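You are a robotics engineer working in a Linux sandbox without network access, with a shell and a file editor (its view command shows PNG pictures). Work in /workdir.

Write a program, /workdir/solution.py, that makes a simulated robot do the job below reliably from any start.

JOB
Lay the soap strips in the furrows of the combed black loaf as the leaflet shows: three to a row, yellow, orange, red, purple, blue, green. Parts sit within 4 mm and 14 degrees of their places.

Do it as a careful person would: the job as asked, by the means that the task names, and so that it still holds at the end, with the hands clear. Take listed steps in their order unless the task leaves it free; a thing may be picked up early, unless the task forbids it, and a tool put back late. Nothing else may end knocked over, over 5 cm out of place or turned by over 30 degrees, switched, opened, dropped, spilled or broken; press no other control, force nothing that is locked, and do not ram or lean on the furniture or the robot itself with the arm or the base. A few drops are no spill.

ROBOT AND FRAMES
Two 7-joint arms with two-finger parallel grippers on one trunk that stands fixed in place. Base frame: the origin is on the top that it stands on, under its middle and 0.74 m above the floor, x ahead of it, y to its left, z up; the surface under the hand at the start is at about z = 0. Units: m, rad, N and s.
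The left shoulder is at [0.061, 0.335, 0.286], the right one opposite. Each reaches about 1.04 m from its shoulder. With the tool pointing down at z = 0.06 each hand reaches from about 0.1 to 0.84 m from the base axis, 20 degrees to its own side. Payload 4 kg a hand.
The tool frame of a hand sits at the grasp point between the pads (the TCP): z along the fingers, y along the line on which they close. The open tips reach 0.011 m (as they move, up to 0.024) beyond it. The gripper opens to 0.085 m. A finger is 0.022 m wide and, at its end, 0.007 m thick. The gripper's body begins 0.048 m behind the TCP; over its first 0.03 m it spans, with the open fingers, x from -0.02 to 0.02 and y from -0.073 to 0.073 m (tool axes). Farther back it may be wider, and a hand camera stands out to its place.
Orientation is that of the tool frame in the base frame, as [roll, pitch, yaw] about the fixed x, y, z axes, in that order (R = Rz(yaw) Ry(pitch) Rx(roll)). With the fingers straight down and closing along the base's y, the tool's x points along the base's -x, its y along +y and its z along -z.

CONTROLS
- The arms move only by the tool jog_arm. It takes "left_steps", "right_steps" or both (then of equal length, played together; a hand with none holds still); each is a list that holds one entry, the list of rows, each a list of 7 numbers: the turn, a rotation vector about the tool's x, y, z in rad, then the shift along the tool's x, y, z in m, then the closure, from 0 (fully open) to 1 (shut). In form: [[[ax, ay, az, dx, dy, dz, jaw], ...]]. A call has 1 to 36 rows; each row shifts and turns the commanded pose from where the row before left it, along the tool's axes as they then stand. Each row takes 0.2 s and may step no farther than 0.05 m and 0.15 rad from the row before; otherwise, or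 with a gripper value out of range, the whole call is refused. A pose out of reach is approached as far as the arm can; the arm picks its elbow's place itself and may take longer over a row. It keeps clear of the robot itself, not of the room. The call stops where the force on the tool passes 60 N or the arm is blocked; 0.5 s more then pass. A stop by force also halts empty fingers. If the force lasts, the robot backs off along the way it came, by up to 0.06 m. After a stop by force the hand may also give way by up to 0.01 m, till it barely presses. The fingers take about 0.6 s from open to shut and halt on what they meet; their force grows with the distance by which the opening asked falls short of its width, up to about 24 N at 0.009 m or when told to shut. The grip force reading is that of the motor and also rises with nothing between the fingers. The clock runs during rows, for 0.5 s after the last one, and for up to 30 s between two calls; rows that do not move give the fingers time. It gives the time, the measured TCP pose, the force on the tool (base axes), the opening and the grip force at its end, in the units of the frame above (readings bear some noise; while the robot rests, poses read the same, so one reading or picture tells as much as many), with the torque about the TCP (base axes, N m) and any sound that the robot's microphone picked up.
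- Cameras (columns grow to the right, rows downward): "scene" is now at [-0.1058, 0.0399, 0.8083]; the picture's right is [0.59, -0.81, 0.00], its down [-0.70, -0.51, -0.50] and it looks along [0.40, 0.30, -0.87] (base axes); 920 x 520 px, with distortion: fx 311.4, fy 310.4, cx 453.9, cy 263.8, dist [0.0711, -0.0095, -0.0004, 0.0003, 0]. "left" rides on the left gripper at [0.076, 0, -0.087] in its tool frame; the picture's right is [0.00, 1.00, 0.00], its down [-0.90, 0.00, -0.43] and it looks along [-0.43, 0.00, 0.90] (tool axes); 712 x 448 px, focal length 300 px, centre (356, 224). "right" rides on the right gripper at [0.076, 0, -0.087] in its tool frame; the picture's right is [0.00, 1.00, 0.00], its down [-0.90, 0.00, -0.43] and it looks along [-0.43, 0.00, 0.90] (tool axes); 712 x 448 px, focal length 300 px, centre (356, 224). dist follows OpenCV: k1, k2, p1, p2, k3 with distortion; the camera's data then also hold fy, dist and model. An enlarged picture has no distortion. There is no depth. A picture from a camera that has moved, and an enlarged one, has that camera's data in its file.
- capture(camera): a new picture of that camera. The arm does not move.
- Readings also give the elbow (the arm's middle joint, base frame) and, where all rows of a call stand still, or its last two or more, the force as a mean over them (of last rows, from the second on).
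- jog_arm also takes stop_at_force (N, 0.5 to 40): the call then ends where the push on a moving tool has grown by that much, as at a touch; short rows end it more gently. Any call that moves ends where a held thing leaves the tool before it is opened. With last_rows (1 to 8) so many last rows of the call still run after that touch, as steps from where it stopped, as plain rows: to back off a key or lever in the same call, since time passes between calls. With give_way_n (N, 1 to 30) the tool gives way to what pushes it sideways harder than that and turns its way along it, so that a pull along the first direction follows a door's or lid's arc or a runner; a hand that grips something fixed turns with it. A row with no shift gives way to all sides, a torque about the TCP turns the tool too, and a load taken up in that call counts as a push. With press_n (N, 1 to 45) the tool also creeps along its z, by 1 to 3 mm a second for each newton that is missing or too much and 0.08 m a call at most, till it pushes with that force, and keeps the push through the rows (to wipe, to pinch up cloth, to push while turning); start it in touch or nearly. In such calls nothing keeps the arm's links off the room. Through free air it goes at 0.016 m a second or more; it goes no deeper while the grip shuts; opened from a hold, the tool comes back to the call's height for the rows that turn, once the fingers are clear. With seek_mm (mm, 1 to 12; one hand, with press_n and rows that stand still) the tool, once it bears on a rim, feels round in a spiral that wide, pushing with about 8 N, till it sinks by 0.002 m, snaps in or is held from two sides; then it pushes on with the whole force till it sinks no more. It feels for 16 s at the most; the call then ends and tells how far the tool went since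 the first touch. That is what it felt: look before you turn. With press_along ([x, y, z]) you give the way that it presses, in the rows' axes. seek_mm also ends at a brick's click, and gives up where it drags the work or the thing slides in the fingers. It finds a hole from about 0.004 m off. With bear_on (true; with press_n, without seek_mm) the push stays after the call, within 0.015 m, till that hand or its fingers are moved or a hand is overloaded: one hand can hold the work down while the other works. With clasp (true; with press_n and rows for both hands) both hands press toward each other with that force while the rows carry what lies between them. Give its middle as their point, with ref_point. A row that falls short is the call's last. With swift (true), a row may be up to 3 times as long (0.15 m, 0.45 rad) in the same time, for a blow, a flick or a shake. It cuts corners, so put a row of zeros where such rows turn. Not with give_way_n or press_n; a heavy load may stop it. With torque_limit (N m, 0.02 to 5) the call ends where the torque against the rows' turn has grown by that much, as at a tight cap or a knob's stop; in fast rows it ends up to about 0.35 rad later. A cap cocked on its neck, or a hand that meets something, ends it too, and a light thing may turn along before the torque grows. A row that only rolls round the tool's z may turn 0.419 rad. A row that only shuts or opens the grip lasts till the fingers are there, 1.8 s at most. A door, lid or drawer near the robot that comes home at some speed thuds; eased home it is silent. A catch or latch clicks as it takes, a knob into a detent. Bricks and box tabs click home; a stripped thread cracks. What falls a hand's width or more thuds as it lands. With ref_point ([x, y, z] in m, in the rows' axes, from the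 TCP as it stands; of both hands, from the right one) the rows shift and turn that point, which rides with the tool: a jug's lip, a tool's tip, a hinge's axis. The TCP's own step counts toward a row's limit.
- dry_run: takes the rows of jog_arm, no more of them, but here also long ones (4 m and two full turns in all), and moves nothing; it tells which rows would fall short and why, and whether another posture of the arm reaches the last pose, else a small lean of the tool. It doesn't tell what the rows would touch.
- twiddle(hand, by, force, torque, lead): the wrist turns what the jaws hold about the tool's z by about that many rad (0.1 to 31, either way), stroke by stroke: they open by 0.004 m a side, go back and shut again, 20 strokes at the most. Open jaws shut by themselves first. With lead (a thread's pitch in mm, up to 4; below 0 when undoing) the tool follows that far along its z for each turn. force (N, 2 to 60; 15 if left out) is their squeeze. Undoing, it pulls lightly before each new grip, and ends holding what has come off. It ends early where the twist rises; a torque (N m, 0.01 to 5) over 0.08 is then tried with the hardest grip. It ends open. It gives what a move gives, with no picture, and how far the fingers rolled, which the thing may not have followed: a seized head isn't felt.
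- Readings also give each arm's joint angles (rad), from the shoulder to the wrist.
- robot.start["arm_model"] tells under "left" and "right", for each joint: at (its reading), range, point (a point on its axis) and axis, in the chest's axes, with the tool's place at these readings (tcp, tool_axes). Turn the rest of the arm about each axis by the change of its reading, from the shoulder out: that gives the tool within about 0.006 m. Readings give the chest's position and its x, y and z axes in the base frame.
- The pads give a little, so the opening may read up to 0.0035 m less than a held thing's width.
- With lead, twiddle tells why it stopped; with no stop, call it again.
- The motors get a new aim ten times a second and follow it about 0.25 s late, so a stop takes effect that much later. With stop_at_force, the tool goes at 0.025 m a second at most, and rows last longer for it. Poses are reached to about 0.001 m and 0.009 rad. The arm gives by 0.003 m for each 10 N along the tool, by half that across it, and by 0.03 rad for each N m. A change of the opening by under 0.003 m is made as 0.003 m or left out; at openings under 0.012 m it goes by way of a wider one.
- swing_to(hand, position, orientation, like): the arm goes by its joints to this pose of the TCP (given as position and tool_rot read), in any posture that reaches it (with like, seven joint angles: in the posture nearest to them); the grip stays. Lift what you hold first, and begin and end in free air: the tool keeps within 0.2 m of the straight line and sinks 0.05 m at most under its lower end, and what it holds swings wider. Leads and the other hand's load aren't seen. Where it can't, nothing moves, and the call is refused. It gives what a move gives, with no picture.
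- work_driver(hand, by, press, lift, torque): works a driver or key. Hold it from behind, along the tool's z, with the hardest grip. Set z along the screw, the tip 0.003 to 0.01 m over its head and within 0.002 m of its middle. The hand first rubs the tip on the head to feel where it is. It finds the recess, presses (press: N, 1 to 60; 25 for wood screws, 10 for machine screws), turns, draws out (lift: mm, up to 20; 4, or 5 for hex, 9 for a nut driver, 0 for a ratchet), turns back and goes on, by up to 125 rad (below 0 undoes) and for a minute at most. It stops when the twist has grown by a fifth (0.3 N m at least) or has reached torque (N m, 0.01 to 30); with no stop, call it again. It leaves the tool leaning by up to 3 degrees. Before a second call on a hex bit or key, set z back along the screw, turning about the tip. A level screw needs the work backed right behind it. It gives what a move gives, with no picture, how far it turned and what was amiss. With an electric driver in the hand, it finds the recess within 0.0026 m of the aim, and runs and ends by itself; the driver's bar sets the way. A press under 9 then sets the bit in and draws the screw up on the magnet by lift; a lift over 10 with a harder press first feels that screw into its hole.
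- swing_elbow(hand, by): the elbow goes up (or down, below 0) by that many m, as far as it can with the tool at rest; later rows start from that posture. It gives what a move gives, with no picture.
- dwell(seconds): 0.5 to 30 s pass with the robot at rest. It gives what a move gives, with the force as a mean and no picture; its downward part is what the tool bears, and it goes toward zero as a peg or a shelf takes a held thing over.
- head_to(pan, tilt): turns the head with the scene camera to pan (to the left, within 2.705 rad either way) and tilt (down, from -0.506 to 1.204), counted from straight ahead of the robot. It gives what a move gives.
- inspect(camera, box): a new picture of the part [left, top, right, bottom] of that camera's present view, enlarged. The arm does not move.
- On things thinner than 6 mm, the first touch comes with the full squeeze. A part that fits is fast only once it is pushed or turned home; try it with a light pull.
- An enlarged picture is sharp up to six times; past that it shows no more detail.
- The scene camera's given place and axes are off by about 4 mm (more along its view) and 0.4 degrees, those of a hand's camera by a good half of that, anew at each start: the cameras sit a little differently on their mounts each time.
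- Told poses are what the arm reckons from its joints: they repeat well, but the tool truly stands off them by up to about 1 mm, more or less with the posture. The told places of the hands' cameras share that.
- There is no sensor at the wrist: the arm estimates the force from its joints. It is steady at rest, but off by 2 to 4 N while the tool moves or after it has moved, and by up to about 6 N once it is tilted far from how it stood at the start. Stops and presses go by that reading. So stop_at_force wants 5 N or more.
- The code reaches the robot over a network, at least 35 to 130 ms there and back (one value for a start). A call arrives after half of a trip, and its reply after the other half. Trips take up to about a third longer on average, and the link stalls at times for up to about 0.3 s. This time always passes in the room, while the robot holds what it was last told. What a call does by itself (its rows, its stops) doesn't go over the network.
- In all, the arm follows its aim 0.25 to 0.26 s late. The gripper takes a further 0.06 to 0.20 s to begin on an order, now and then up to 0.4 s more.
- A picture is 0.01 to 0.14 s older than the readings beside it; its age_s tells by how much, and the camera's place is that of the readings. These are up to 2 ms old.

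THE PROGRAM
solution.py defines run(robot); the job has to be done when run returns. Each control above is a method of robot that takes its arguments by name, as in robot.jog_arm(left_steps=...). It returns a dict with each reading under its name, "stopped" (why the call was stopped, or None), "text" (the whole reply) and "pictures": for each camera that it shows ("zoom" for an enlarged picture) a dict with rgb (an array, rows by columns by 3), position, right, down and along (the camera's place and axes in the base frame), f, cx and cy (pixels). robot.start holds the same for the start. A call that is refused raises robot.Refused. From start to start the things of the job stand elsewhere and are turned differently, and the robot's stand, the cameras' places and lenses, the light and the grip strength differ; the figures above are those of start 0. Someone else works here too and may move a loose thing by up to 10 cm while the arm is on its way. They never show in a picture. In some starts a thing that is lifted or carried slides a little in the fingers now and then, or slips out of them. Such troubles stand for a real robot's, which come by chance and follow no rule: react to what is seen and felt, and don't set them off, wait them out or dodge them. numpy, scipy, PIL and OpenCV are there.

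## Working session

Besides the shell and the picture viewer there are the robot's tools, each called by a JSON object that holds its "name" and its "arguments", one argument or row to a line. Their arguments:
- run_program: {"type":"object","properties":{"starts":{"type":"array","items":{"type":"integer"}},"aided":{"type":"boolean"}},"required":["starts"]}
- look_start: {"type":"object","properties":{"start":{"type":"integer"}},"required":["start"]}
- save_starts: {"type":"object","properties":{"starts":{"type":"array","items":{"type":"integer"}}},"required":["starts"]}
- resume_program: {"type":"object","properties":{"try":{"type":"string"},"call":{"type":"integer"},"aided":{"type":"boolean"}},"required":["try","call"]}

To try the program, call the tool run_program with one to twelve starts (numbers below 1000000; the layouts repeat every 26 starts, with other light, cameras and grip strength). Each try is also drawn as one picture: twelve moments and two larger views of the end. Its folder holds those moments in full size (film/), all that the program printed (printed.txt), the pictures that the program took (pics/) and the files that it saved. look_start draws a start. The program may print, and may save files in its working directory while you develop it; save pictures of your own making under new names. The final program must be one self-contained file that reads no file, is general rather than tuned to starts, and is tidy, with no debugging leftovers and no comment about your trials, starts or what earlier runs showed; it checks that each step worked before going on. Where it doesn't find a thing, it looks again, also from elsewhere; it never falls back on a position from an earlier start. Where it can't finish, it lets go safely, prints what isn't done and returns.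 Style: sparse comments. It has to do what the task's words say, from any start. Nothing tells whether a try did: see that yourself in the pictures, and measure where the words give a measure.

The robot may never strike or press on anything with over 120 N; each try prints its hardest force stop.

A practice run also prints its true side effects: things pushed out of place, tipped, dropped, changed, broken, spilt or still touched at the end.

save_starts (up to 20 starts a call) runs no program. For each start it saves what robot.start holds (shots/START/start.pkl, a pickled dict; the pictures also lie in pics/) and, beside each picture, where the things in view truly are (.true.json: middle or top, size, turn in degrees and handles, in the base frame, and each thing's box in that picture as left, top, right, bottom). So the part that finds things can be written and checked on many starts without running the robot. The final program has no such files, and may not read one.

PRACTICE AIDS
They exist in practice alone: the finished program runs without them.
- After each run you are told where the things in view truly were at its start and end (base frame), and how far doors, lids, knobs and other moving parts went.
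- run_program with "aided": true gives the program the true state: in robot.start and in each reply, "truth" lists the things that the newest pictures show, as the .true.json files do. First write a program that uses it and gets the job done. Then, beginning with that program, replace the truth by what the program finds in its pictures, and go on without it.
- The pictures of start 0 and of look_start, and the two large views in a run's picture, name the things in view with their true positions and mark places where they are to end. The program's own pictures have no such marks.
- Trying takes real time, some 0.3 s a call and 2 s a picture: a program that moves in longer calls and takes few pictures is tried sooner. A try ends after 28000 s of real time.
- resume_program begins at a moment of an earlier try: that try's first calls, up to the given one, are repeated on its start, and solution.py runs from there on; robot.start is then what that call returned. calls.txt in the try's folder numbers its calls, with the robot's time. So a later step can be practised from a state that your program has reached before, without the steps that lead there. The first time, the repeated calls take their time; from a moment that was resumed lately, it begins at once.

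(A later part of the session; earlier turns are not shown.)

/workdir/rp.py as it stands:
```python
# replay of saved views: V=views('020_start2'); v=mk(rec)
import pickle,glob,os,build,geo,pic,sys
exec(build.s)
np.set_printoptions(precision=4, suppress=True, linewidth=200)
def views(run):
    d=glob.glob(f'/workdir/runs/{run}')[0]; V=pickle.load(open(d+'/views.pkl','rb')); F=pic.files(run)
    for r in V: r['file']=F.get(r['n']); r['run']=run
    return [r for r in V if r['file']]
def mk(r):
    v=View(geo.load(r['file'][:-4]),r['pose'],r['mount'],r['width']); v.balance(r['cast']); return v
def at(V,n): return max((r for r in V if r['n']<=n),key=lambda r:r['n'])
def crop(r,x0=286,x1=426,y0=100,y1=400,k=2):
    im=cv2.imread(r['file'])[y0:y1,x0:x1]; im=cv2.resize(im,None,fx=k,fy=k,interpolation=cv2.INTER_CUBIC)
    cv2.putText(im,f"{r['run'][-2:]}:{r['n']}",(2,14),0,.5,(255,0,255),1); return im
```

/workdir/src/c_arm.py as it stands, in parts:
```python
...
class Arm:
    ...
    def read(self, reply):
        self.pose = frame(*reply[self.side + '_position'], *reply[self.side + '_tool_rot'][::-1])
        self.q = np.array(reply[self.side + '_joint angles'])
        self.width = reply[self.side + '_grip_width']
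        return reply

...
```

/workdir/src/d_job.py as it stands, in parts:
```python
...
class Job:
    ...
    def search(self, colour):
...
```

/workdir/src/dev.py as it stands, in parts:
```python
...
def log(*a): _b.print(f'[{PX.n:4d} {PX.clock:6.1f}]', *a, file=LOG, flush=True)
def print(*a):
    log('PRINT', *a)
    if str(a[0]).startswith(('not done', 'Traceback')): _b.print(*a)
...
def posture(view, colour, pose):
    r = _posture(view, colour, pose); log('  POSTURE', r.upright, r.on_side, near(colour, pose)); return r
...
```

```bash
cd /workdir; for s in 3 9; do echo == $s; grep -h "ROWS\|ZOOM\|STROKE\|force\|STOP" runs/027_start$s/log.txt | cut -c14-170 | sed 's/np.float64//g; s/others//; s/ZOOM now//; s/False/F/g; s/True/T/g' | head -75; done
```

```text
== 3
 ROWS 2 yellow
  (3, 1) lat -1.1 z 0.099 yaw 90.0 tilt 94 up F side T top -1  [('yel', (14.9), 0)]
   STROKE way 1.0 begin -8.6 travel 0.01 press 10 depth 0.0015 top 0.0134
    force [-0.7, 1.6, 1.5] [-9.6, 1.7, 13.0] end [-3.0392 -0.141  14.1   ]
  (3, 1) lat -0.4 z 0.099 yaw 90.0 tilt 103 up F side F top -1  [('yel', (14.6), 0)]
   STROKE way 1.0 begin -6.4 travel 0.01 press 10 depth 0.003 top 0.0144
    force [-2.4, 0.9, 3.1] [-4.9, 0.2, 9.0] end [ 3.149  -0.3319 13.1   ]
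  (3, 1) lat -0.1 z 0.099 yaw 90.0 tilt 101 up T side F top -1  [('yel', (14.9), 0)]
   STROKE way 1.0 begin -7.6 travel 0.008 press 6 depth 0.0015 top 0.0144
    force [-0.8, 0.6, 0.2] [-2.2, 0.5, 5.0] end [ 0.6225  0.1111 13.4   ]
  (3, 1) lat -0.3 z 0.099 yaw 90.0 tilt 101 up F side F top -1  [('yel', (14.7), 0)]
   STROKE way 1.0 begin -6.3 travel 0.008 press 10 depth 0.0015 top 0.0144
    force [0.1, -0.7, 0.4] [-3.1, -1.2, 8.9] end [ 0.6267  0.2931 13.1   ]
  (3, 1) lat -0.5 z 0.099 yaw 90.0 tilt 101 up F side T top -1  [('yel', (14.5), 0)]
   STROKE way 1.0 begin -8.0 travel 0.01 press 0 depth 0.0015 top 0.0144
    force [-0.7, -0.6, 1.2] [-2.2, -0.6, 5.6] end [ 2.2527 -0.5884 13.6   ]
 ZOOM end (3, 1) lat -1.5 z 0.099 yaw 90.0 tilt 90 up F side T top -1  [('yel', (14.5), 0)]
  (3, 0) lat -1.3 z 0.099 yaw -90.0 tilt 0 up T side F top 1  [('yel', (13.7), 0)]
   STROKE way 1 begin -8.8 travel 0.01 press 6 depth 0.003 top 0.0147
    force [-1.1, 0.3, 4.5] [-5.4, -0.5, 8.4] end [ 0.2691 -0.616  13.9   ]
  (3, 0) lat -0.4 z 0.099 yaw -90.0 tilt 0 up F side T top 1  [('yel', (14.6), 0)]
   STROKE way -1 begin -0.4 travel 0.014 press 0 depth 0.0015 top 0.0147
    force [0.7, 0.1, 2.6] [0.9, -0.4, 1.0] end [-14.0745  -0.3835  12.    ]
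  (3, 0) lat -3.6 z 0.1 yaw -90.0 tilt 37 up F side T top -1  [('yel', (14.4), 0)]
   STROKE way 1 begin -11.1 travel 0.008 press 6 depth 0.0015 top 0.0154
    force [-0.1, -0.1, -1.1] [-3.4, -0.5, 6.1] end [-3.3926 -0.5803 14.2   ]
  (3, 0) lat -0.5 z 0.099 yaw -90.0 tilt 0 up F side T top 1  [('yel', (14.5), 0)]
   STROKE way 1 begin -6.5 travel 0.008 press 6 depth 0.0015 top 0.0147
    force [-0.2, 0.7, 2.1] [-4.4, 0.6, 6.6] end [-0.2691 -0.5999 14.1   ]
  (3, 0) lat -0.2 z 0.099 yaw -90.0 tilt 0 up F side T top 1  [('yel', (14.8), 0)]
   STROKE way -1 begin -0.2 travel 0.011 press 0 depth 0.003 top 0.0147
    force [-1.4, 0.8, 5.9] [2.2, 1.8, 11.4] end [-8.0447 -0.7547 14.6   ]
 ZOOM end (3, 0) lat -0.5 z 0.099 yaw -90.0 tilt 0 up F side T top 1  [('yel', (14.5), 0)]
  (3, 2) lat -1.2 z 0.099 yaw -90.0 tilt 0 up T side F top 1  [('yel', (13.8), 0)]
   STROKE way -1 begin -0.2 travel 0.011 press 10 depth 0.0015 top 0.0147
    force [-1.1, -1.8, 2.6] [6.5, -1.4, 10.1] end [-5.7178 -0.2606 14.1   ]
  (3, 2) lat -0.3 z 0.099 yaw -90.0 tilt 0 up T side F top 1  [('yel', (13.7), 0)]
   STROKE way -1 begin -0.3 travel 0.014 press 0 depth 0.003 top 0.0147
    force [-2.6, -0.5, 8.0] [-1.5, 0.8, 2.0] end [-13.8232   0.4874   9.8   ]
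  (3, 2) lat -2.5 z 0.099 yaw -90.0 tilt 54 up T side F top -1  [('yel', (13.5), 0)]
   STROKE way 1 begin -10.0 travel 0.008 press 10 depth 0.003 top 0.0144
    force [-3.7, 1.3, 5.6] [-11.4, 0.6, 12.8] end [-5.1707 -0.5177 15.2   ]
  (3, 2) lat -2.5 z 0.099 yaw -90.0 tilt 57 up F side T top -1  [('yel', (14.5), 0)]
   STROKE way 1.0 begin -10.0 travel 0.01 press 0 depth 0.0015 top 0.0144
    force [-1.1, 0.9, 2.1] [-8.9, 0.5, 11.9] end [-2.9852 -0.0193 16.1   ]
  (3, 2) lat -2.5 z 0.099 yaw -90.0 tilt 54 up F side F top -1  [('yel', (14.5), 0)]
   STROKE way -1.0 begin -1.5 travel 0.014 press 6 depth 0.003 top 0.0144
    force [-2.2, 0.6, 8.3] [-2.0, 0.5, 7.1] end [-15.7224  -0.1752  15.4   ]
 ZOOM end (3, 2) lat -16.3 z 0.1 yaw -90.0 tilt 159 up F side F top -1  [('yel', (14.7), 0)]
  (3, 1) lat -0.7 z 0.099 yaw 90.0 tilt 89 up F side T top -1  [('yel', (14.3), 0)]
   STROKE way 1.0 begin -6.7 travel 0.01 press 0 depth 0.0015 top 0.0134
    force [-0.5, 1.3, 4.4] [-5.1, 1.0, 7.6] end [ 1.8331 -0.4364 13.1   ]
  (3, 1) lat -1.6 z 0.099 yaw 90.0 tilt 88 up F side T top -1  [('yel', (14.4), 0)]
   STROKE way 1.0 begin -7.6 travel 0.01 press 10 depth 0.003 top 0.0134
    force [-3.9, -0.5, 7.9] [-7.0, 0.3, 10.9] end [ 0.3156 -0.1006 13.    ]
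  (3, 1) lat -0.7 z 0.099 yaw 90.0 tilt 87 up F side T top -1  [('yel', (14.3), 0)]
   STROKE way 1.0 begin -6.7 travel 0.008 press 0 depth 0.0015 top 0.0134
    force [-0.6, 1.4, 2.6] [-3.5, 0.1, 4.9] end [ 0.4416 -0.2777 13.3   ]
  (3, 1) lat -1.4 z 0.099 yaw 90.0 tilt 86 up F side T top -1  [('yel', (14.6), 0)]
   STROKE way 1.0 begin -7.4 travel 0.008 press 6 depth 0.003 top 0.0134
    force [-0.6, 3.0, 8.4] [-1.3, 0.4, 7.0] end [ 0.1421 -0.735  13.3   ]
  (3, 1) lat -0.7 z 0.099 yaw 90.0 tilt 88 up F side T top -1  [('yel', (14.3), 0)]
   STROKE way 1.0 begin -8.2 travel 0.01 press 10 depth 0.0015 top 0.0134
    force [-1.5, -0.8, 1.7] [-6.2, 0.2, 10.6] end [-0.1562  0.1159 13.1   ]
 ZOOM end (3, 1) lat -0.7 z 0.099 yaw 90.0 tilt 88 up F side T top -1  [('yel', (14.3), 0)]
  (3, 0) lat -0.5 z 0.099 yaw -90.0 tilt 0 up F side F top 1  [('yel', (14.5), 0)]
   STROKE way -1 begin 0.5 travel 0.014 press 10 depth 0.0015 top 0.0147
    STOP stopped in row 5 (left hand): the force on the tool passed its limit at 60 N (the readings are from after the stop); the commanded pose is now the m
 PRINT left arm stopped in row 5 (left hand): the force on the tool passed its limit at 60 N (the readings are from after the stop); the commanded pose is no
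  (3, 2) lat -16.5 z 0.1 yaw -90.0 tilt 159 up F side F top -1  [('yel', (14.5), 0)]
   STROKE way 1 begin -24.0 travel 0.008 press 0 depth 0.003 top 0.0154
    force [0.1, 2.4, 5.0] [-5.5, -1.5, 11.1] end [-17.6465  -0.354   14.6   ]
  (3, 2) lat -12.7 z 0.099 yaw -90.0 tilt 136 up F side T top -1  [('yel', (14.3), 0)]
   STROKE way 1 begin -18.7 travel 0.008 press 6 depth 0.003 top 0.0144
    force [-1.9, -0.1, 9.2] [1.0, -0.9, 4.2] end [-9.5241  0.0565 16.1   ]
== 9
 ROWS 2 purple
  (3, 1) lat -1.0 z 0.099 yaw 90.0 tilt 87 up T side F top -1  [('pur', (14.0), 0)]
   STROKE way 1.0 begin -7.0 travel 0.008 press 10 depth 0.003 top 0.0134
    force [-2.3, 0.6, 7.1] [-3.4, 1.9, 7.1] end [ 0.5882  0.7473 13.4   ]
  (3, 1) lat -0.9 z 0.099 yaw 90.0 tilt 87 up F side F top -1  [('pur', (14.1), 0)]
   STROKE way 1.0 begin -6.9 travel 0.008 press 0 depth 0.003 top 0.0134
    force [0.7, 0.8, 9.4] [-6.7, -1.0, 15.3] end [-1.6533  0.4393 13.    ]
  (3, 1) lat -1.2 z 0.099 yaw 90.0 tilt 86 up F side F top -1  [('pur', (13.8), 0)]
   STROKE way 1.0 begin -7.2 travel 0.008 press 10 depth 0.0015 top 0.0134
    force [1.3, -0.2, 5.7] [-3.5, 0.5, 10.6] end [-0.8365 -0.4922 13.6   ]
  (3, 1) lat -0.8 z 0.099 yaw 90.0 tilt 87 up F side T top -1  [('pur', (14.2), 0)]
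   STROKE way 1.0 begin -6.8 travel 0.01 press 0 depth 0.003 top 0.0134
    force [0.6, 1.6, 8.8] [-7.7, 0.8, 16.0] end [-0.0911  0.4416 13.4   ]
  (3, 1) lat -1.2 z 0.099 yaw 90.0 tilt 88 up F side T top -1  [('pur', (13.8), 0)]
   STROKE way 1.0 begin -7.2 travel 0.01 press 10 depth 0.003 top 0.0134
    force [1.2, 1.5, 5.4] [-3.0, 1.0, 11.0] end [ 1.423   0.4912 13.5   ]
 ZOOM end (3, 1) lat -1.1 z 0.099 yaw 90.0 tilt 87 up F side T top -1  [('pur', (13.9), 0)]
  (3, 0) lat -1.1 z 0.099 yaw -90.0 tilt 0 up F side T top 1  [('pur', (13.9), 0)]
   STROKE way 1 begin -8.6 travel 0.008 press 0 depth 0.003 top 0.0147
    force [0.7, 3.3, 6.2] [-3.5, 0.1, 13.4] end [-0.2485 -0.0992 14.3   ]
  (3, 0) lat -0.1 z 0.099 yaw -90.0 tilt 0 up F side T top 1  [('pur', (13.9), 0)]
   STROKE way 1 begin -6.1 travel 0.008 press 0 depth 0.003 top 0.0147
    force [-0.6, -0.7, 5.5] [-5.7, -2.4, 14.5] end [ 0.8235 -0.281  14.2   ]
  (3, 0) lat -0.5 z 0.099 yaw -90.0 tilt 0 up F side F top 1  [('pur', (13.5), 0)]
   STROKE way -1 begin 0.5 travel 0.008 press 6 depth 0.003 top 0.0147
    force [0.1, 1.4, 6.8] [3.1, 1.2, 4.5] end [-5.3     0.1473 14.4   ]
  (3, 0) lat -0.2 z 0.099 yaw -90.0 tilt 0 up F side T top 1  [('pur', (13.8), 0)]
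   STROKE way -1 begin 0.8 travel 0.008 press 10 depth 0.003 top 0.0147
    force [1.6, 1.7, 6.0] [9.6, 0.6, 10.7] end [-2.6598  0.2363 14.9   ]
  (3, 0) lat -0.2 z 0.099 yaw -90.0 tilt 0 up F side T top 1  [('pur', (13.8), 0)]
   STROKE way -1 begin 0.8 travel 0.014 press 0 depth 0.0015 top 0.0147
    force [-0.4, 2.8, 2.7] [0.9, -0.5, 2.7] end [-13.2113  -0.0228  12.6   ]
 ZOOM end (3, 0) lat -3.2 z 0.1 yaw -90.0 tilt 36 up F side T top -1  [('pur', (13.8), 0)]
  (3, 2) lat -0.3 z 0.099 yaw -91.0 tilt 0 up T side F top 1  [('pur', (14.7), 0)]
   STROKE way -1 begin -0.3 travel 0.014 press 6 depth 0.0015 top 0.0147
    force [2.3, 2.7, 2.1] [1.1, 0.8, -0.7] end [-13.9889  -0.0706  12.    ]
  (3, 2) lat -0.3 z 0.099 yaw -90.0 tilt 0 up T side F top -1  [('pur', (14.7), 0)]
   STROKE way 1 begin -6.3 travel 0.01 press 0 depth 0.003 top 0.0147
    force [-0.9, -0.2, 8.7] [-5.0, 1.6, 11.8] end [ 0.9243  1.0733 14.2   ]
  (3, 2) lat -0.3 z 0.099 yaw -90.0 tilt 0 up T side F top -1  [('pur', (14.7), 0)]
   STROKE way 1 begin -6.3 travel 0.008 press 0 depth 0.0015 top 0.0147
    force [-1.4, 1.2, 5.5] [-3.5, 1.4, 8.0] end [ 0.8248  0.004  14.2   ]
  (3, 2) lat -0.1 z 0.099 yaw -90.0 tilt 0 up T side F top 1  [('pur', (14.9), 0)]
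   STROKE way -1 begin -0.1 travel 0.014 press 6 depth 0.003 top 0.0147
    force [-1.8, 1.5, 9.7] [3.2, 1.5, 0.9] end [-13.3953  -1.2351  11.6   ]
  (3, 2) lat -3.1 z 0.1 yaw -90.0 tilt 47 up F side T top -1  [('pur', (14.9), 0)]
   STROKE way 1 begin -9.1 travel 0.01 press 6 depth 0.0015 top 0.0154
    force [1.2, 2.2, 1.4] [-1.5, 0.2, 6.4] end [-1.4359  0.1002 15.8   ]
 ZOOM end (3, 2) lat 0.8 z 0.1 yaw -90.0 tilt 28 up T side F top -1  [('pur', (14.8), 0)]
  (3, 1) lat -1.3 z 0.099 yaw 90.0 tilt 80 up F side T top -1  [('pur', (14.7), 0)]
   STROKE way 1.0 begin -7.3 travel 0.01 press 0 depth 0.0015 top 0.0144
    force [1.5, 0.5, 2.2] [0.4, 1.4, 3.5] end [ 2.2761  0.5592 13.4   ]
  (3, 1) lat -1.2 z 0.099 yaw 90.0 tilt 80 up F side T top -1  [('pur', (14.8), 0)]
   STROKE way 1.0 begin -8.7 travel 0.008 press 6 depth 0.0015 top 0.0144
    force [0.7, 0.8, 2.2] [-0.3, 1.5, 3.3] end [ 0.0501  0.1553 13.6   ]
  (3, 1) lat -1.4 z 0.099 yaw 90.0 tilt 80 up F side T top -1  [('pur', (14.6), 0)]
   STROKE way 1.0 begin -8.9 travel 0.01 press 6 depth 0.0015 top 0.0144
    force [1.7, 0.5, 3.5] [1.9, 0.6, -0.2] end [ 1.3931  0.3135 13.6   ]
  (3, 1) lat -1.4 z 0.099 yaw 90.0 tilt 80 up F side T top -1  [('pur', (14.6), 0)]
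   STROKE way 1.0 begin -7.4 travel 0.01 press 0 depth 0.003 top 0.0144
    force [1.3, 0.2, 5.3] [-2.6, 0.2, 9.1] end [ 1.6732  0.4725 13.3   ]
  (3, 1) lat -1.3 z 0.099 yaw 90.0 tilt 80 up F side T top -1  [('pur', (14.7), 0)]
   STROKE way 1.0 begin -8.8 travel 0.01 press 0 depth 0.003 top 0.0144
    force [-0.3, -0.8, 4.6] [-10.5, 0.1, 17.1] end [-4.1084  0.528  14.7   ]
 ZOOM end (3, 1) lat -1.3 z 0.099 yaw 90.0 tilt 67 up F side T top -1  [('pur', (14.7), 0)]
  (3, 0) lat -3.4 z 0.1 yaw -90.0 tilt 37 up F side T top -1  [('pur', (14.6), 0)]
   STROKE way 1 begin -9.4 travel 0.01 press 6 depth 0.0015 top 0.0154
    force [-0.2, 0.0, 5.6] [-0.5, 0.9, 5.0] end [-0.3084 -0.646  14.3   ]
  (3, 0) lat -0.1 z 0.099 yaw -90.0 tilt 0 up F side T top 1  [('pur', (14.9), 0)]
   STROKE way -1 begin -0.1 travel 0.014 press 0 depth 0.0015 top 0.0147
    force [0.9, 3.4, 2.6] [1.1, 0.6, -0.3] end [-14.71     0.9403  12.3   ]
  (3, 0) lat -0.3 z 0.099 yaw -90.0 tilt 0 up F side T top 1  [('pur', (14.7), 0)]
   STROKE way 1 begin -6.3 travel 0.008 press 0 depth 0.0015 top 0.0147
    force [0.3, -0.2, 2.6] [-2.2, 0.4, 7.2] end [ 0.3843  0.3091 13.9   ]
  (3, 0) lat 0.6 z 0.099 yaw -90.0 tilt 0 up F side F top 1  [('pur', (14.6), 0)]
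```

```bash
cd /workdir && cat > t3.py <<'E'
import glob,re,sys
rows=[]
for d in sorted(glob.glob(f'runs/{sys.argv[1]}_start*')):
    L=open(d+'/log.txt').read().split('\n'); prev=None; st=None
    for l in L:
        m=re.search(r'ZOOM \w+ \((\d), (\d)\) lat (\S+) z (\S+) yaw (\S+) tilt (\d+)',l)
        if m:
            cur=(int(m[1]),int(m[2]),float(m[3]),int(m[6]))
            if st and prev and prev[:2]==cur[:2]: rows.append((d[-2:],prev,st,cur,f))
            prev=cur; st=None
        m=re.search(r'STROKE way (\S+) begin (\S+) travel (\S+) press (\S+) depth (\S+)',l)
        if m: st=[float(x) for x in m.groups()]
        m=re.search(r'force \[.*\] \[(.*)\] end',l)
        if m: f=m[1]
        if 'STOP' in l and st: rows.append((d[-2:],prev,st,(0,0,99,999),'STOP')); st=None
def cls(p): return 'up' if p[3]<15 else 'lean' if p[3]<62 else 'side' if p[3]<125 else 'down'
import itertools
key=lambda r:(cls(r[1]),r[2][0],r[1][0]==5,abs(r[1][2])>6)
for k,g in itertools.groupby(sorted(rows,key=lambda r:(key(r),r[2][2],r[2][3])),key):
    print(k); print('  ','; '.join(f"{r[1][3]}@{r[1][2]:.0f} t{r[2][2]*1000:.0f}p{r[2][3]:.0f}>{r[3][3]}@{r[3][2]:.0f}" for r in g))
E
python t3.py 027
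```

```text
('down', 1.0, False, True)
   159@-16 t8p0>136@-13; 136@-13 t8p6>180@-17; 180@-17 t10p10>180@-15
('lean', -1.0, False, False)
   26@-0 t8p0>49@-3; 54@-2 t8p6>54@-2; 52@-4 t8p6>54@-2; 54@-2 t8p10>60@-2; 54@-2 t11p0>58@-2; 52@-3 t11p10>54@-2; 54@-2 t14p6>159@-16
('lean', 1.0, False, False)
   36@-3 t8p0>0@-0; 54@-2 t8p0>52@-4; 54@-2 t8p6>54@-2; 54@-2 t8p6>54@-2; 60@-2 t8p6>59@-2; 37@-4 t8p6>0@-0; 54@-2 t8p10>57@-2; 48@-3 t8p10>26@-0; 34@-3 t10p0>0@0; 39@-2 t10p0>0@1; 57@-2 t10p0>54@-2; 54@-2 t10p6>54@-2; 60@-2 t10p6>60@-2; 43@-3 t10p6>0@0; 47@-3 t10p6>28@1; 37@-3 t10p6>0@-0; 60@-2 t10p10>60@-2; 54@-1 t10p10>53@-3; 40@-4 t10p10>0@-0; 49@-3 t10p10>52@-3
('side', -1.0, False, False)
   79@0 t8p6>80@0; 63@0 t8p10>81@0; 72@0 t8p10>88@-0; 80@0 t8p10>999@99; 88@-0 t11p6>75@0; 75@0 t14p0>79@0; 100@-1 t14p10>63@0
('side', -1.0, True, False)
   90@0 t8p0>91@0; 91@0 t8p0>91@0; 98@0 t8p6>99@0; 99@0 t8p10>97@0; 97@0 t11p10>99@0; 90@0 t14p10>90@0
('side', 1.0, False, False)
   88@-1 t8p0>87@-1; 88@-1 t8p0>82@-1; 81@-1 t8p0>81@-1; 104@1 t8p0>101@1; 80@-0 t8p0>80@-0; 87@-1 t8p0>86@-1; 80@-1 t8p0>80@-1; 80@-1 t8p0>81@-1; 81@-1 t8p0>999@99; 98@-0 t8p0>105@-0; 100@-0 t8p0>101@-0; 78@-1 t8p0>82@-1; 82@-1 t8p0>82@-1; 80@-1 t8p0>80@-1; 80@-1 t8p0>999@99; 87@-1 t8p0>86@-1; 82@-0 t8p6>86@-0; 84@-0 t8p6>80@-1; 101@-0 t8p6>101@-0; 86@-1 t8p6>88@-1; 74@-1 t8p6>80@-1; 80@-1 t8p6>80@-1; 101@0 t8p10>101@0; 80@-0 t8p10>80@-0; 101@-0 t8p10>101@-0; 87@-1 t8p10>87@-1; 86@-1 t8p10>87@-1; 81@-1 t10p0>88@-1; 87@-1 t10p0>88@-1; 81@-1 t10p0>81@-1; 83@-1 t10p0>101@0; 86@-0 t10p0>104@1; 101@1 t10p0>86@-0; 86@-0 t10p0>82@-0; 80@-1 t10p0>80@-0; 101@-0 t10p0>90@-2; 89@-1 t10p0>88@-2; 105@-0 t10p0>101@-0; 101@-0 t10p0>100@-0; 82@-1 t10p0>81@-1; 80@-1 t10p0>999@99; 87@-1 t10p0>88@-1; 80@-1 t10p0>80@-1; 80@-1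 t10p0>80@-1; 80@-1 t10p0>67@-1; 81@-1 t10p6>83@-1; 80@-1 t10p6>80@-1; 81@-1 t10p10>81@-1; 80@-0 t10p10>84@-0; 94@-1 t10p10>103@-0; 103@-0 t10p10>101@-0; 88@-2 t10p10>87@-1; 88@-1 t10p10>88@-1; 80@-1 t10p10>80@-1; 80@-1 t10p10>98@-0; 81@-1 t10p10>80@-1; 88@-1 t10p10>87@-1
('up', -1.0, False, False)
   0@0 t8p0>0@0; 0@0 t8p0>0@-0; 0@-0 t8p0>0@-0; 0@-0 t8p6>0@-0; 0@1 t8p10>0@-0; 0@-0 t8p10>0@-0; 0@0 t8p10>0@-0; 0@0 t11p0>0@0; 0@0 t11p0>0@0; 0@-0 t11p0>0@0; 0@-0 t11p0>0@-0; 0@-0 t11p0>36@-3; 0@-0 t11p0>0@0; 0@1 t11p10>0@1; 0@-1 t11p10>0@-0; 0@0 t11p10>999@99; 0@0 t14p0>39@-2; 0@-0 t14p0>37@-4; 0@-0 t14p0>54@-2; 0@0 t14p0>54@-1; 0@0 t14p0>43@-3; 0@-1 t14p0>40@-4; 0@-0 t14p0>36@-3; 0@-0 t14p0>0@-0; 0@1 t14p6>54@-2; 0@-1 t14p6>0@0; 0@0 t14p6>34@-3; 0@1 t14p6>37@-2; 0@0 t14p6>36@-2; 0@-0 t14p6>48@-3; 0@0 t14p6>0@0; 0@-0 t14p6>0@-0; 0@-0 t14p6>47@-3; 0@-0 t14p10>999@99
('up', -1.0, True, False)
   0@-0 t8p6>0@-0; 0@1 t11p0>0@-0; 0@1 t14p0>0@1; 0@0 t14p10>0@-0
('up', 1.0, False, False)
   0@0 t8p0>0@0; 0@-1 t8p0>0@0; 0@0 t8p0>999@99; 0@0 t8p0>0@0; 0@0 t8p0>0@0; 0@-0 t8p0>0@0; 0@-1 t8p0>0@0; 0@0 t8p0>0@0; 0@0 t8p0>0@0; 0@0 t8p0>0@-0; 0@-1 t8p0>0@-0; 0@-0 t8p0>0@-0; 0@-0 t8p0>0@-0; 0@-0 t8p0>0@1; 0@0 t8p6>0@-1; 0@-0 t8p6>0@-0; 0@0 t8p10>0@0; 0@1 t8p10>0@0; 0@-0 t8p10>0@-0; 0@0 t10p0>0@0; 0@0 t10p0>0@0; 0@0 t10p0>0@0; 0@1 t10p0>0@1; 0@-0 t10p0>0@0; 0@0 t10p0>0@-0; 0@0 t10p0>0@0; 0@0 t10p0>0@-0; 0@-0 t10p0>0@-0; 0@0 t10p6>0@0; 0@1 t10p6>0@1; 0@1 t10p6>0@1; 0@-1 t10p6>0@-0; 0@-0 t10p6>0@-0; 0@-0 t10p6>0@-0; 0@0 t10p6>0@0; 0@0 t10p10>0@0; 0@-0 t10p10>0@1; 0@-1 t10p10>0@0; 0@1 t10p10>0@0
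('up', 1.0, True, False)
   0@0 t8p0>0@0; 0@-0 t8p0>0@0; 0@0 t8p6>0@0; 0@0 t10p0>0@0; 0@-0 t10p6>0@-0; 0@-0 t10p6>0@-1
```

```bash
cd /workdir
cat > t.py <<'E'
from rp import *
V=views('027_start9')
Z=[r for r in V if r.get('kind')=='seat']
r=at(V,Z[0]['n']-1); im=cv2.imread(r['file'])
a=cv2.resize(im[200:448,230:480],None,fx=3,fy=3,interpolation=cv2.INTER_CUBIC)
b=[cv2.imread(z['file']) for z in (Z[0],Z[6],Z[11],Z[16],Z[17])]
print([x.shape for x in b],[(z['state'],round(z['lat']*1000,1)) for z in (Z[0],Z[6],Z[11],Z[16],Z[17])])
b=[cv2.resize(x,(int(x.shape[1]*744/x.shape[0]),744)) for x in b]
cv2.imwrite('v/a.png',np.hstack([a]+b))
E
python t.py; grep -c slipped runs/02[56]*/log.txt | tr '\n' ' '
```

```text
[(448, 712, 3), (448, 712, 3), (448, 712, 3), (448, 712, 3), (448, 712, 3)] [(87, np.float64(-1.0)), (0, np.float64(-1.1)), (36, np.float64(-3.2)), (47, np.float64(-3.1)), (28, np.float64(0.8))]
runs/025_start0/log.txt:0 runs/025_start1/log.txt:0 runs/025_start2/log.txt:0 runs/025_start3/log.txt:0 runs/025_start4/log.txt:0 runs/025_start5/log.txt:0 runs/025_start6/log.txt:0 runs/025_start7/log.txt:0 runs/025_start8/log.txt:0 runs/026_start10/log.txt:0 runs/026_start11/log.txt:0 runs/026_start12/log.txt:0 runs/026_start13/log.txt:0 runs/026_start14/log.txt:0 runs/026_start15/log.txt:0 runs/026_start16/log.txt:0 runs/026_start8/log.txt:0 runs/026_start9/log.txt:0 
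```

View /workdir/v/a.png

```text
read_image /workdir/v/a.png failed: ret.returncode=1, ret.stderr=b'convert: the picture is 6660x744 pixels; each side may be at most 4096\n'
```

```bash
cd /workdir && sed -i 's/^b=\[cv2.resize.*/b=[cv2.resize(x[:,276:436],None,fx=744\/448,fy=744\/448)[:744] for x in b]/' t.py && python t.py; grep "PRINT" runs/02[56]*/log.txt | cut -c6-130
```

```text
[(448, 712, 3), (448, 712, 3), (448, 712, 3), (448, 712, 3), (448, 712, 3)] [(87, np.float64(-1.0)), (0, np.float64(-1.1)), (36, np.float64(-3.2)), (47, np.float64(-3.1)), (28, np.float64(0.8))]
025_start1/log.txt:[  60   83.2] PRINT the fingers found no yellow strip between them
025_start2/log.txt:[ 131  219.2] PRINT left arm stopped in row 9 (left hand): the force on the tool passed its limit at 60 N 
025_start3/log.txt:[ 267  408.9] PRINT the fingers found no red strip between them
025_start4/log.txt:[  39   86.9] PRINT right arm fell short
025_start4/log.txt:[  44   92.6] PRINT right arm fell short
025_start4/log.txt:[  49   98.0] PRINT right arm fell short
025_start4/log.txt:[  54  103.7] PRINT right arm fell short
025_start4/log.txt:[  59  108.8] PRINT right arm fell short
025_start4/log.txt:[  64  114.1] PRINT right arm fell short
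025_start4/log.txt:[  69  119.4] PRINT right arm fell short
025_start4/log.txt:[  74  124.6] PRINT right arm fell short
025_start4/log.txt:[  79  129.7] PRINT right arm fell short
025_start4/log.txt:[  84  135.1] PRINT right arm fell short
025_start4/log.txt:[  97  140.8] PRINT right arm fell short
025_start4/log.txt:[ 110  146.6] PRINT right arm fell short
025_start4/log.txt:[ 123  152.2] PRINT right arm fell short
025_start4/log.txt:[ 136  157.9] PRINT right arm fell short
025_start4/log.txt:[ 149  163.8] PRINT right arm fell short
025_start5/log.txt:[  66   86.3] PRINT the fingers found no yellow strip between them
025_start6/log.txt:[ 343  476.8] PRINT the fingers found no blue strip between them
025_start7/log.txt:[  32   47.3] PRINT the fingers found no purple strip between them
025_start8/log.txt:[  26   33.0] PRINT a green strip lies out of reach
025_start8/log.txt:[  33   39.6] PRINT a green strip lies out of reach
025_start8/log.txt:[  40   46.2] PRINT a green strip lies out of reach
025_start8/log.txt:[  47   53.6] PRINT a green strip lies out of reach
025_start8/log.txt:[ 331  447.5] PRINT a purple strip lies out of reach
025_start8/log.txt:[ 340  468.6] PRINT a purple strip lies out of reach
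025_start8/log.txt:[ 349  491.4] PRINT a purple strip lies out of reach
025_start8/log.txt:[ 358  516.1] PRINT a purple strip lies out of reach
025_start8/log.txt:[ 367  538.9] PRINT a purple strip lies out of reach
025_start8/log.txt:[ 376  562.5] PRINT a purple strip lies out of reach
025_start8/log.txt:[ 385  585.7] PRINT a purple strip lies out of reach
025_start8/log.txt:[ 530  800.3] PRINT a green strip lies out of reach
025_start8/log.txt:[ 537  806.7] PRINT a green strip lies out of reach
025_start8/log.txt:[ 544  813.1] PRINT a green strip lies out of reach
025_start8/log.txt:[ 554  823.8] PRINT a green strip lies out of reach
025_start8/log.txt:[ 561  830.2] PRINT a green strip lies out of reach
025_start8/log.txt:[ 568  836.5] PRINT a green strip lies out of reach
025_start8/log.txt:[ 575  843.1] PRINT a green strip lies out of reach
025_start8/log.txt:[ 582  849.2] PRINT a green strip lies out of reach
025_start8/log.txt:[ 589  855.0] PRINT a green strip lies out of reach
025_start8/log.txt:[ 595  859.2] PRINT a green strip lies out of reach
025_start8/log.txt:[ 605  869.2] PRINT a green strip lies out of reach
025_start8/log.txt:[ 612  875.4] PRINT a green strip lies out of reach
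025_start8/log.txt:[ 619  881.8] PRINT a green strip lies out of reach
025_start8/log.txt:[ 626  888.4] PRINT a green strip lies out of reach
025_start8/log.txt:[ 633  894.7] PRINT a green strip lies out of reach
025_start8/log.txt:[ 640  900.8] PRINT a green strip lies out of reach
025_start8/log.txt:[ 647  907.3] PRINT a green strip lies out of reach
025_start8/log.txt:[ 657  918.1] PRINT a green strip lies out of reach
025_start8/log.txt:[ 664  924.3] PRINT a green strip lies out of reach
025_start8/log.txt:[ 671  930.6] PRINT a green strip lies out of reach
025_start8/log.txt:[ 678  937.0] PRINT a green strip lies out of reach
025_start8/log.txt:[ 685  943.1] PRINT a green strip lies out of reach
025_start8/log.txt:[ 692  949.3] PRINT a green strip lies out of reach
025_start8/log.txt:[ 699  955.5] PRINT a green strip lies out of reach
025_start8/log.txt:[ 709  965.2] PRINT a green strip lies out of reach
025_start8/log.txt:[ 716  971.8] PRINT a green strip lies out of reach
025_start8/log.txt:[ 723  978.5] PRINT a green strip lies out of reach
025_start8/log.txt:[ 730  985.1] PRINT a green strip lies out of reach
025_start8/log.txt:[ 737  991.7] PRINT a green strip lies out of reach
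025_start8/log.txt:[ 744  998.0] PRINT a green strip lies out of reach
025_start8/log.txt:[ 757 1009.0] PRINT a green strip lies out of reach
025_start8/log.txt:[ 766 1017.2] PRINT a green strip lies out of reach
025_start8/log.txt:[ 773 1024.0] PRINT a green strip lies out of reach
025_start8/log.txt:[ 780 1030.5] PRINT a green strip lies out of reach
025_start8/log.txt:[ 786 1035.0] PRINT a green strip lies out of reach
025_start8/log.txt:[ 793 1041.3] PRINT a green strip lies out of reach
025_start8/log.txt:[ 800 1047.7] PRINT a green strip lies out of reach
025_start8/log.txt:[ 806 1052.3] PRINT a green strip lies out of reach
025_start8/log.txt:[ 815 1061.5] PRINT a green strip lies out of reach
025_start8/log.txt:[ 822 1067.7] PRINT a green strip lies out of reach
025_start8/log.txt:[ 829 1074.1] PRINT a green strip lies out of reach
025_start8/log.txt:[ 836 1080.5] PRINT a green strip lies out of reach
025_start8/log.txt:[ 842 1085.0] PRINT a green strip lies out of reach
025_start8/log.txt:[ 849 1091.5] PRINT a green strip lies out of reach
025_start8/log.txt:[ 856 1097.6] PRINT a green strip lies out of reach
025_start8/log.txt:[ 866 1109.4] PRINT a green strip lies out of reach
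025_start8/log.txt:[ 873 1115.8] PRINT a green strip lies out of reach
025_start8/log.txt:[ 880 1122.4] PRINT a green strip lies out of reach
025_start8/log.txt:[ 887 1128.8] PRINT a green strip lies out of reach
025_start8/log.txt:[ 894 1135.1] PRINT a green strip lies out of reach
025_start8/log.txt:[ 901 1141.9] PRINT a green strip lies out of reach
025_start8/log.txt:[ 907 1146.3] PRINT a green strip lies out of reach
025_start8/log.txt:[ 917 1160.0] PRINT a green strip lies out of reach
025_start8/log.txt:[ 924 1169.3] PRINT a green strip lies out of reach
025_start8/log.txt:[ 931 1176.8] PRINT a green strip lies out of reach
025_start8/log.txt:[ 937 1183.2] PRINT a green strip lies out of reach
025_start8/log.txt:[ 944 1191.9] PRINT a green strip lies out of reach
025_start8/log.txt:[ 951 1198.5] PRINT a green strip lies out of reach
025_start8/log.txt:[ 958 1204.8] PRINT a green strip lies out of reach
025_start8/log.txt:[ 968 1218.1] PRINT a green strip lies out of reach
025_start8/log.txt:[ 980 1233.7] PRINT not done: green strip 3 is not in its furrow
026_start10/log.txt:[  52   67.4] PRINT the fingers found no yellow strip between them
026_start11/log.txt:[  57  152.1] PRINT a green strip lies out of reach
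026_start11/log.txt:[  63  172.5] PRINT a yellow strip lies out of reach
026_start11/log.txt:[  69  193.3] PRINT a green strip lies out of reach
026_start11/log.txt:[  75  213.3] PRINT a yellow strip lies out of reach
026_start11/log.txt:[  81  232.9] PRINT a green strip lies out of reach
026_start11/log.txt:[ 175  375.9] PRINT a yellow strip lies out of reach
026_start11/log.txt:[ 181  396.1] PRINT a yellow strip lies out of reach
026_start11/log.txt:[ 187  416.8] PRINT a yellow strip lies out of reach
026_start11/log.txt:[ 196  442.6] PRINT a yellow strip lies out of reach
026_start11/log.txt:[ 202  463.1] PRINT a yellow strip lies out of reach
026_start11/log.txt:[ 208  485.0] PRINT a yellow strip lies out of reach
026_start11/log.txt:[ 214  507.2] PRINT a yellow strip lies out of reach
026_start11/log.txt:[ 220  527.2] PRINT a yellow strip lies out of reach
026_start11/log.txt:[ 226  547.5] PRINT a yellow strip lies out of reach
026_start11/log.txt:[ 232  567.9] PRINT a yellow strip lies out of reach
026_start11/log.txt:[ 241  591.2] PRINT a yellow strip lies out of reach
026_start11/log.txt:[ 247  611.3] PRINT a yellow strip lies out of reach
026_start11/log.txt:[ 253  632.5] PRINT a yellow strip lies out of reach
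026_start11/log.txt:[ 259  653.0] PRINT a yellow strip lies out of reach
026_start11/log.txt:[ 265  673.6] PRINT a yellow strip lies out of reach
026_start11/log.txt:[ 271  698.5] PRINT a yellow strip lies out of reach
026_start11/log.txt:[ 280  727.0] PRINT a yellow strip lies out of reach
026_start11/log.txt:[ 286  751.3] PRINT a yellow strip lies out of reach
026_start11/log.txt:[ 292  774.4] PRINT a yellow strip lies out of reach
026_start11/log.txt:[ 298  796.9] PRINT a yellow strip lies out of reach
026_start11/log.txt:[ 304  818.8] PRINT a yellow strip lies out of reach
026_start11/log.txt:[ 310  839.1] PRINT a yellow strip lies out of reach
026_start11/log.txt:[ 319  867.6] PRINT a yellow strip lies out of reach
026_start11/log.txt:[ 325  891.8] PRINT a yellow strip lies out of reach
026_start11/log.txt:[ 331  913.0] PRINT a yellow strip lies out of reach
026_start11/log.txt:[ 337  935.7] PRINT a yellow strip lies out of reach
026_start11/log.txt:[ 343  955.5] PRINT a yellow strip lies out of reach
026_start11/log.txt:[ 349  974.0] PRINT a yellow strip lies out of reach
026_start11/log.txt:[ 358 1001.9] PRINT a yellow strip lies out of reach
026_start11/log.txt:[ 364 1025.6] PRINT a yellow strip lies out of reach
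026_start11/log.txt:[ 527 1218.3] PRINT right arm stopped in row 4 (right hand): the held thing left the tool; the commanded 
026_start11/log.txt:[ 556 1248.6] PRINT right arm stopped in row 5 (right hand): the held thing left the tool; the commanded 
026_start11/log.txt:[ 603 1300.2] PRINT not done: CAP
026_start13/log.txt:[  53   82.5] PRINT the fingers found no yellow strip between them
026_start13/log.txt:[ 234  314.6] PRINT left arm stopped in row 4 (left hand): the held thing left the tool; the commanded po
026_start13/log.txt:[ 642  879.8] PRINT right arm stopped in row 4 (right hand): the held thing left the tool; the commanded 
026_start14/log.txt:[  26   59.0] PRINT a yellow strip lies out of reach
026_start16/log.txt:[ 156  218.9] PRINT the fingers found no orange strip between them
026_start16/log.txt:[ 413  584.8] PRINT right arm stopped in row 11 (right hand): the held thing left the tool; the commanded
026_start8/log.txt:[  36   53.5] PRINT the fingers found no purple strip between them
026_start8/log.txt:[ 217  316.4] PRINT right arm stopped in row 5 (right hand): the held thing left the tool; the commanded p
026_start8/log.txt:[ 249  354.9] PRINT right arm stopped in row 17 (right hand): the held thing left the tool; the commanded 
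026_start8/log.txt:[ 386  559.6] PRINT right arm stopped in row 7 (right hand): the held thing left the tool; the commanded p
026_start8/log.txt:[ 439  637.1] PRINT 'NoneType' object is not subscriptable
026_start8/log.txt:[ 452  649.6] PRINT 'NoneType' object is not subscriptable
026_start8/log.txt:[ 465  661.9] PRINT 'NoneType' object is not subscriptable
026_start8/log.txt:[ 478  674.4] PRINT 'NoneType' object is not subscriptable
026_start8/log.txt:[ 490  685.8] PRINT 'NoneType' object is not subscriptable
026_start8/log.txt:[ 502  697.2] PRINT 'NoneType' object is not subscriptable
026_start8/log.txt:[ 514  708.6] PRINT 'NoneType' object is not subscriptable
026_start8/log.txt:[ 526  720.1] PRINT 'NoneType' object is not subscriptable
026_start8/log.txt:[ 538  731.5] PRINT 'NoneType' object is not subscriptable
026_start8/log.txt:[ 550  743.1] PRINT 'NoneType' object is not subscriptable
026_start8/log.txt:[ 562  754.8] PRINT 'NoneType' object is not subscriptable
026_start8/log.txt:[ 574  766.3] PRINT 'NoneType' object is not subscriptable
026_start8/log.txt:[ 586  778.0] PRINT 'NoneType' object is not subscriptable
026_start8/log.txt:[ 598  789.9] PRINT 'NoneType' object is not subscriptable
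026_start8/log.txt:[ 610  801.6] PRINT 'NoneType' object is not subscriptable
026_start8/log.txt:[ 622  813.6] PRINT 'NoneType' object is not subscriptable
026_start8/log.txt:[ 634  825.6] PRINT 'NoneType' object is not subscriptable
026_start8/log.txt:[ 646  837.3] PRINT 'NoneType' object is not subscriptable
026_start8/log.txt:[ 658  849.4] PRINT 'NoneType' object is not subscriptable
026_start8/log.txt:[ 670  861.2] PRINT 'NoneType' object is not subscriptable
026_start8/log.txt:[ 682  872.8] PRINT 'NoneType' object is not subscriptable
026_start8/log.txt:[ 694  884.5] PRINT 'NoneType' object is not subscriptable
026_start8/log.txt:[ 706  896.3] PRINT 'NoneType' object is not subscriptable
026_start8/log.txt:[ 718  907.9] PRINT 'NoneType' object is not subscriptable
026_start8/log.txt:[ 787 1024.3] PRINT right arm stopped in row 3 (right hand): the held thing left the tool; the commanded p
026_start8/log.txt:[ 974 1306.1] PRINT not done: CAP
```

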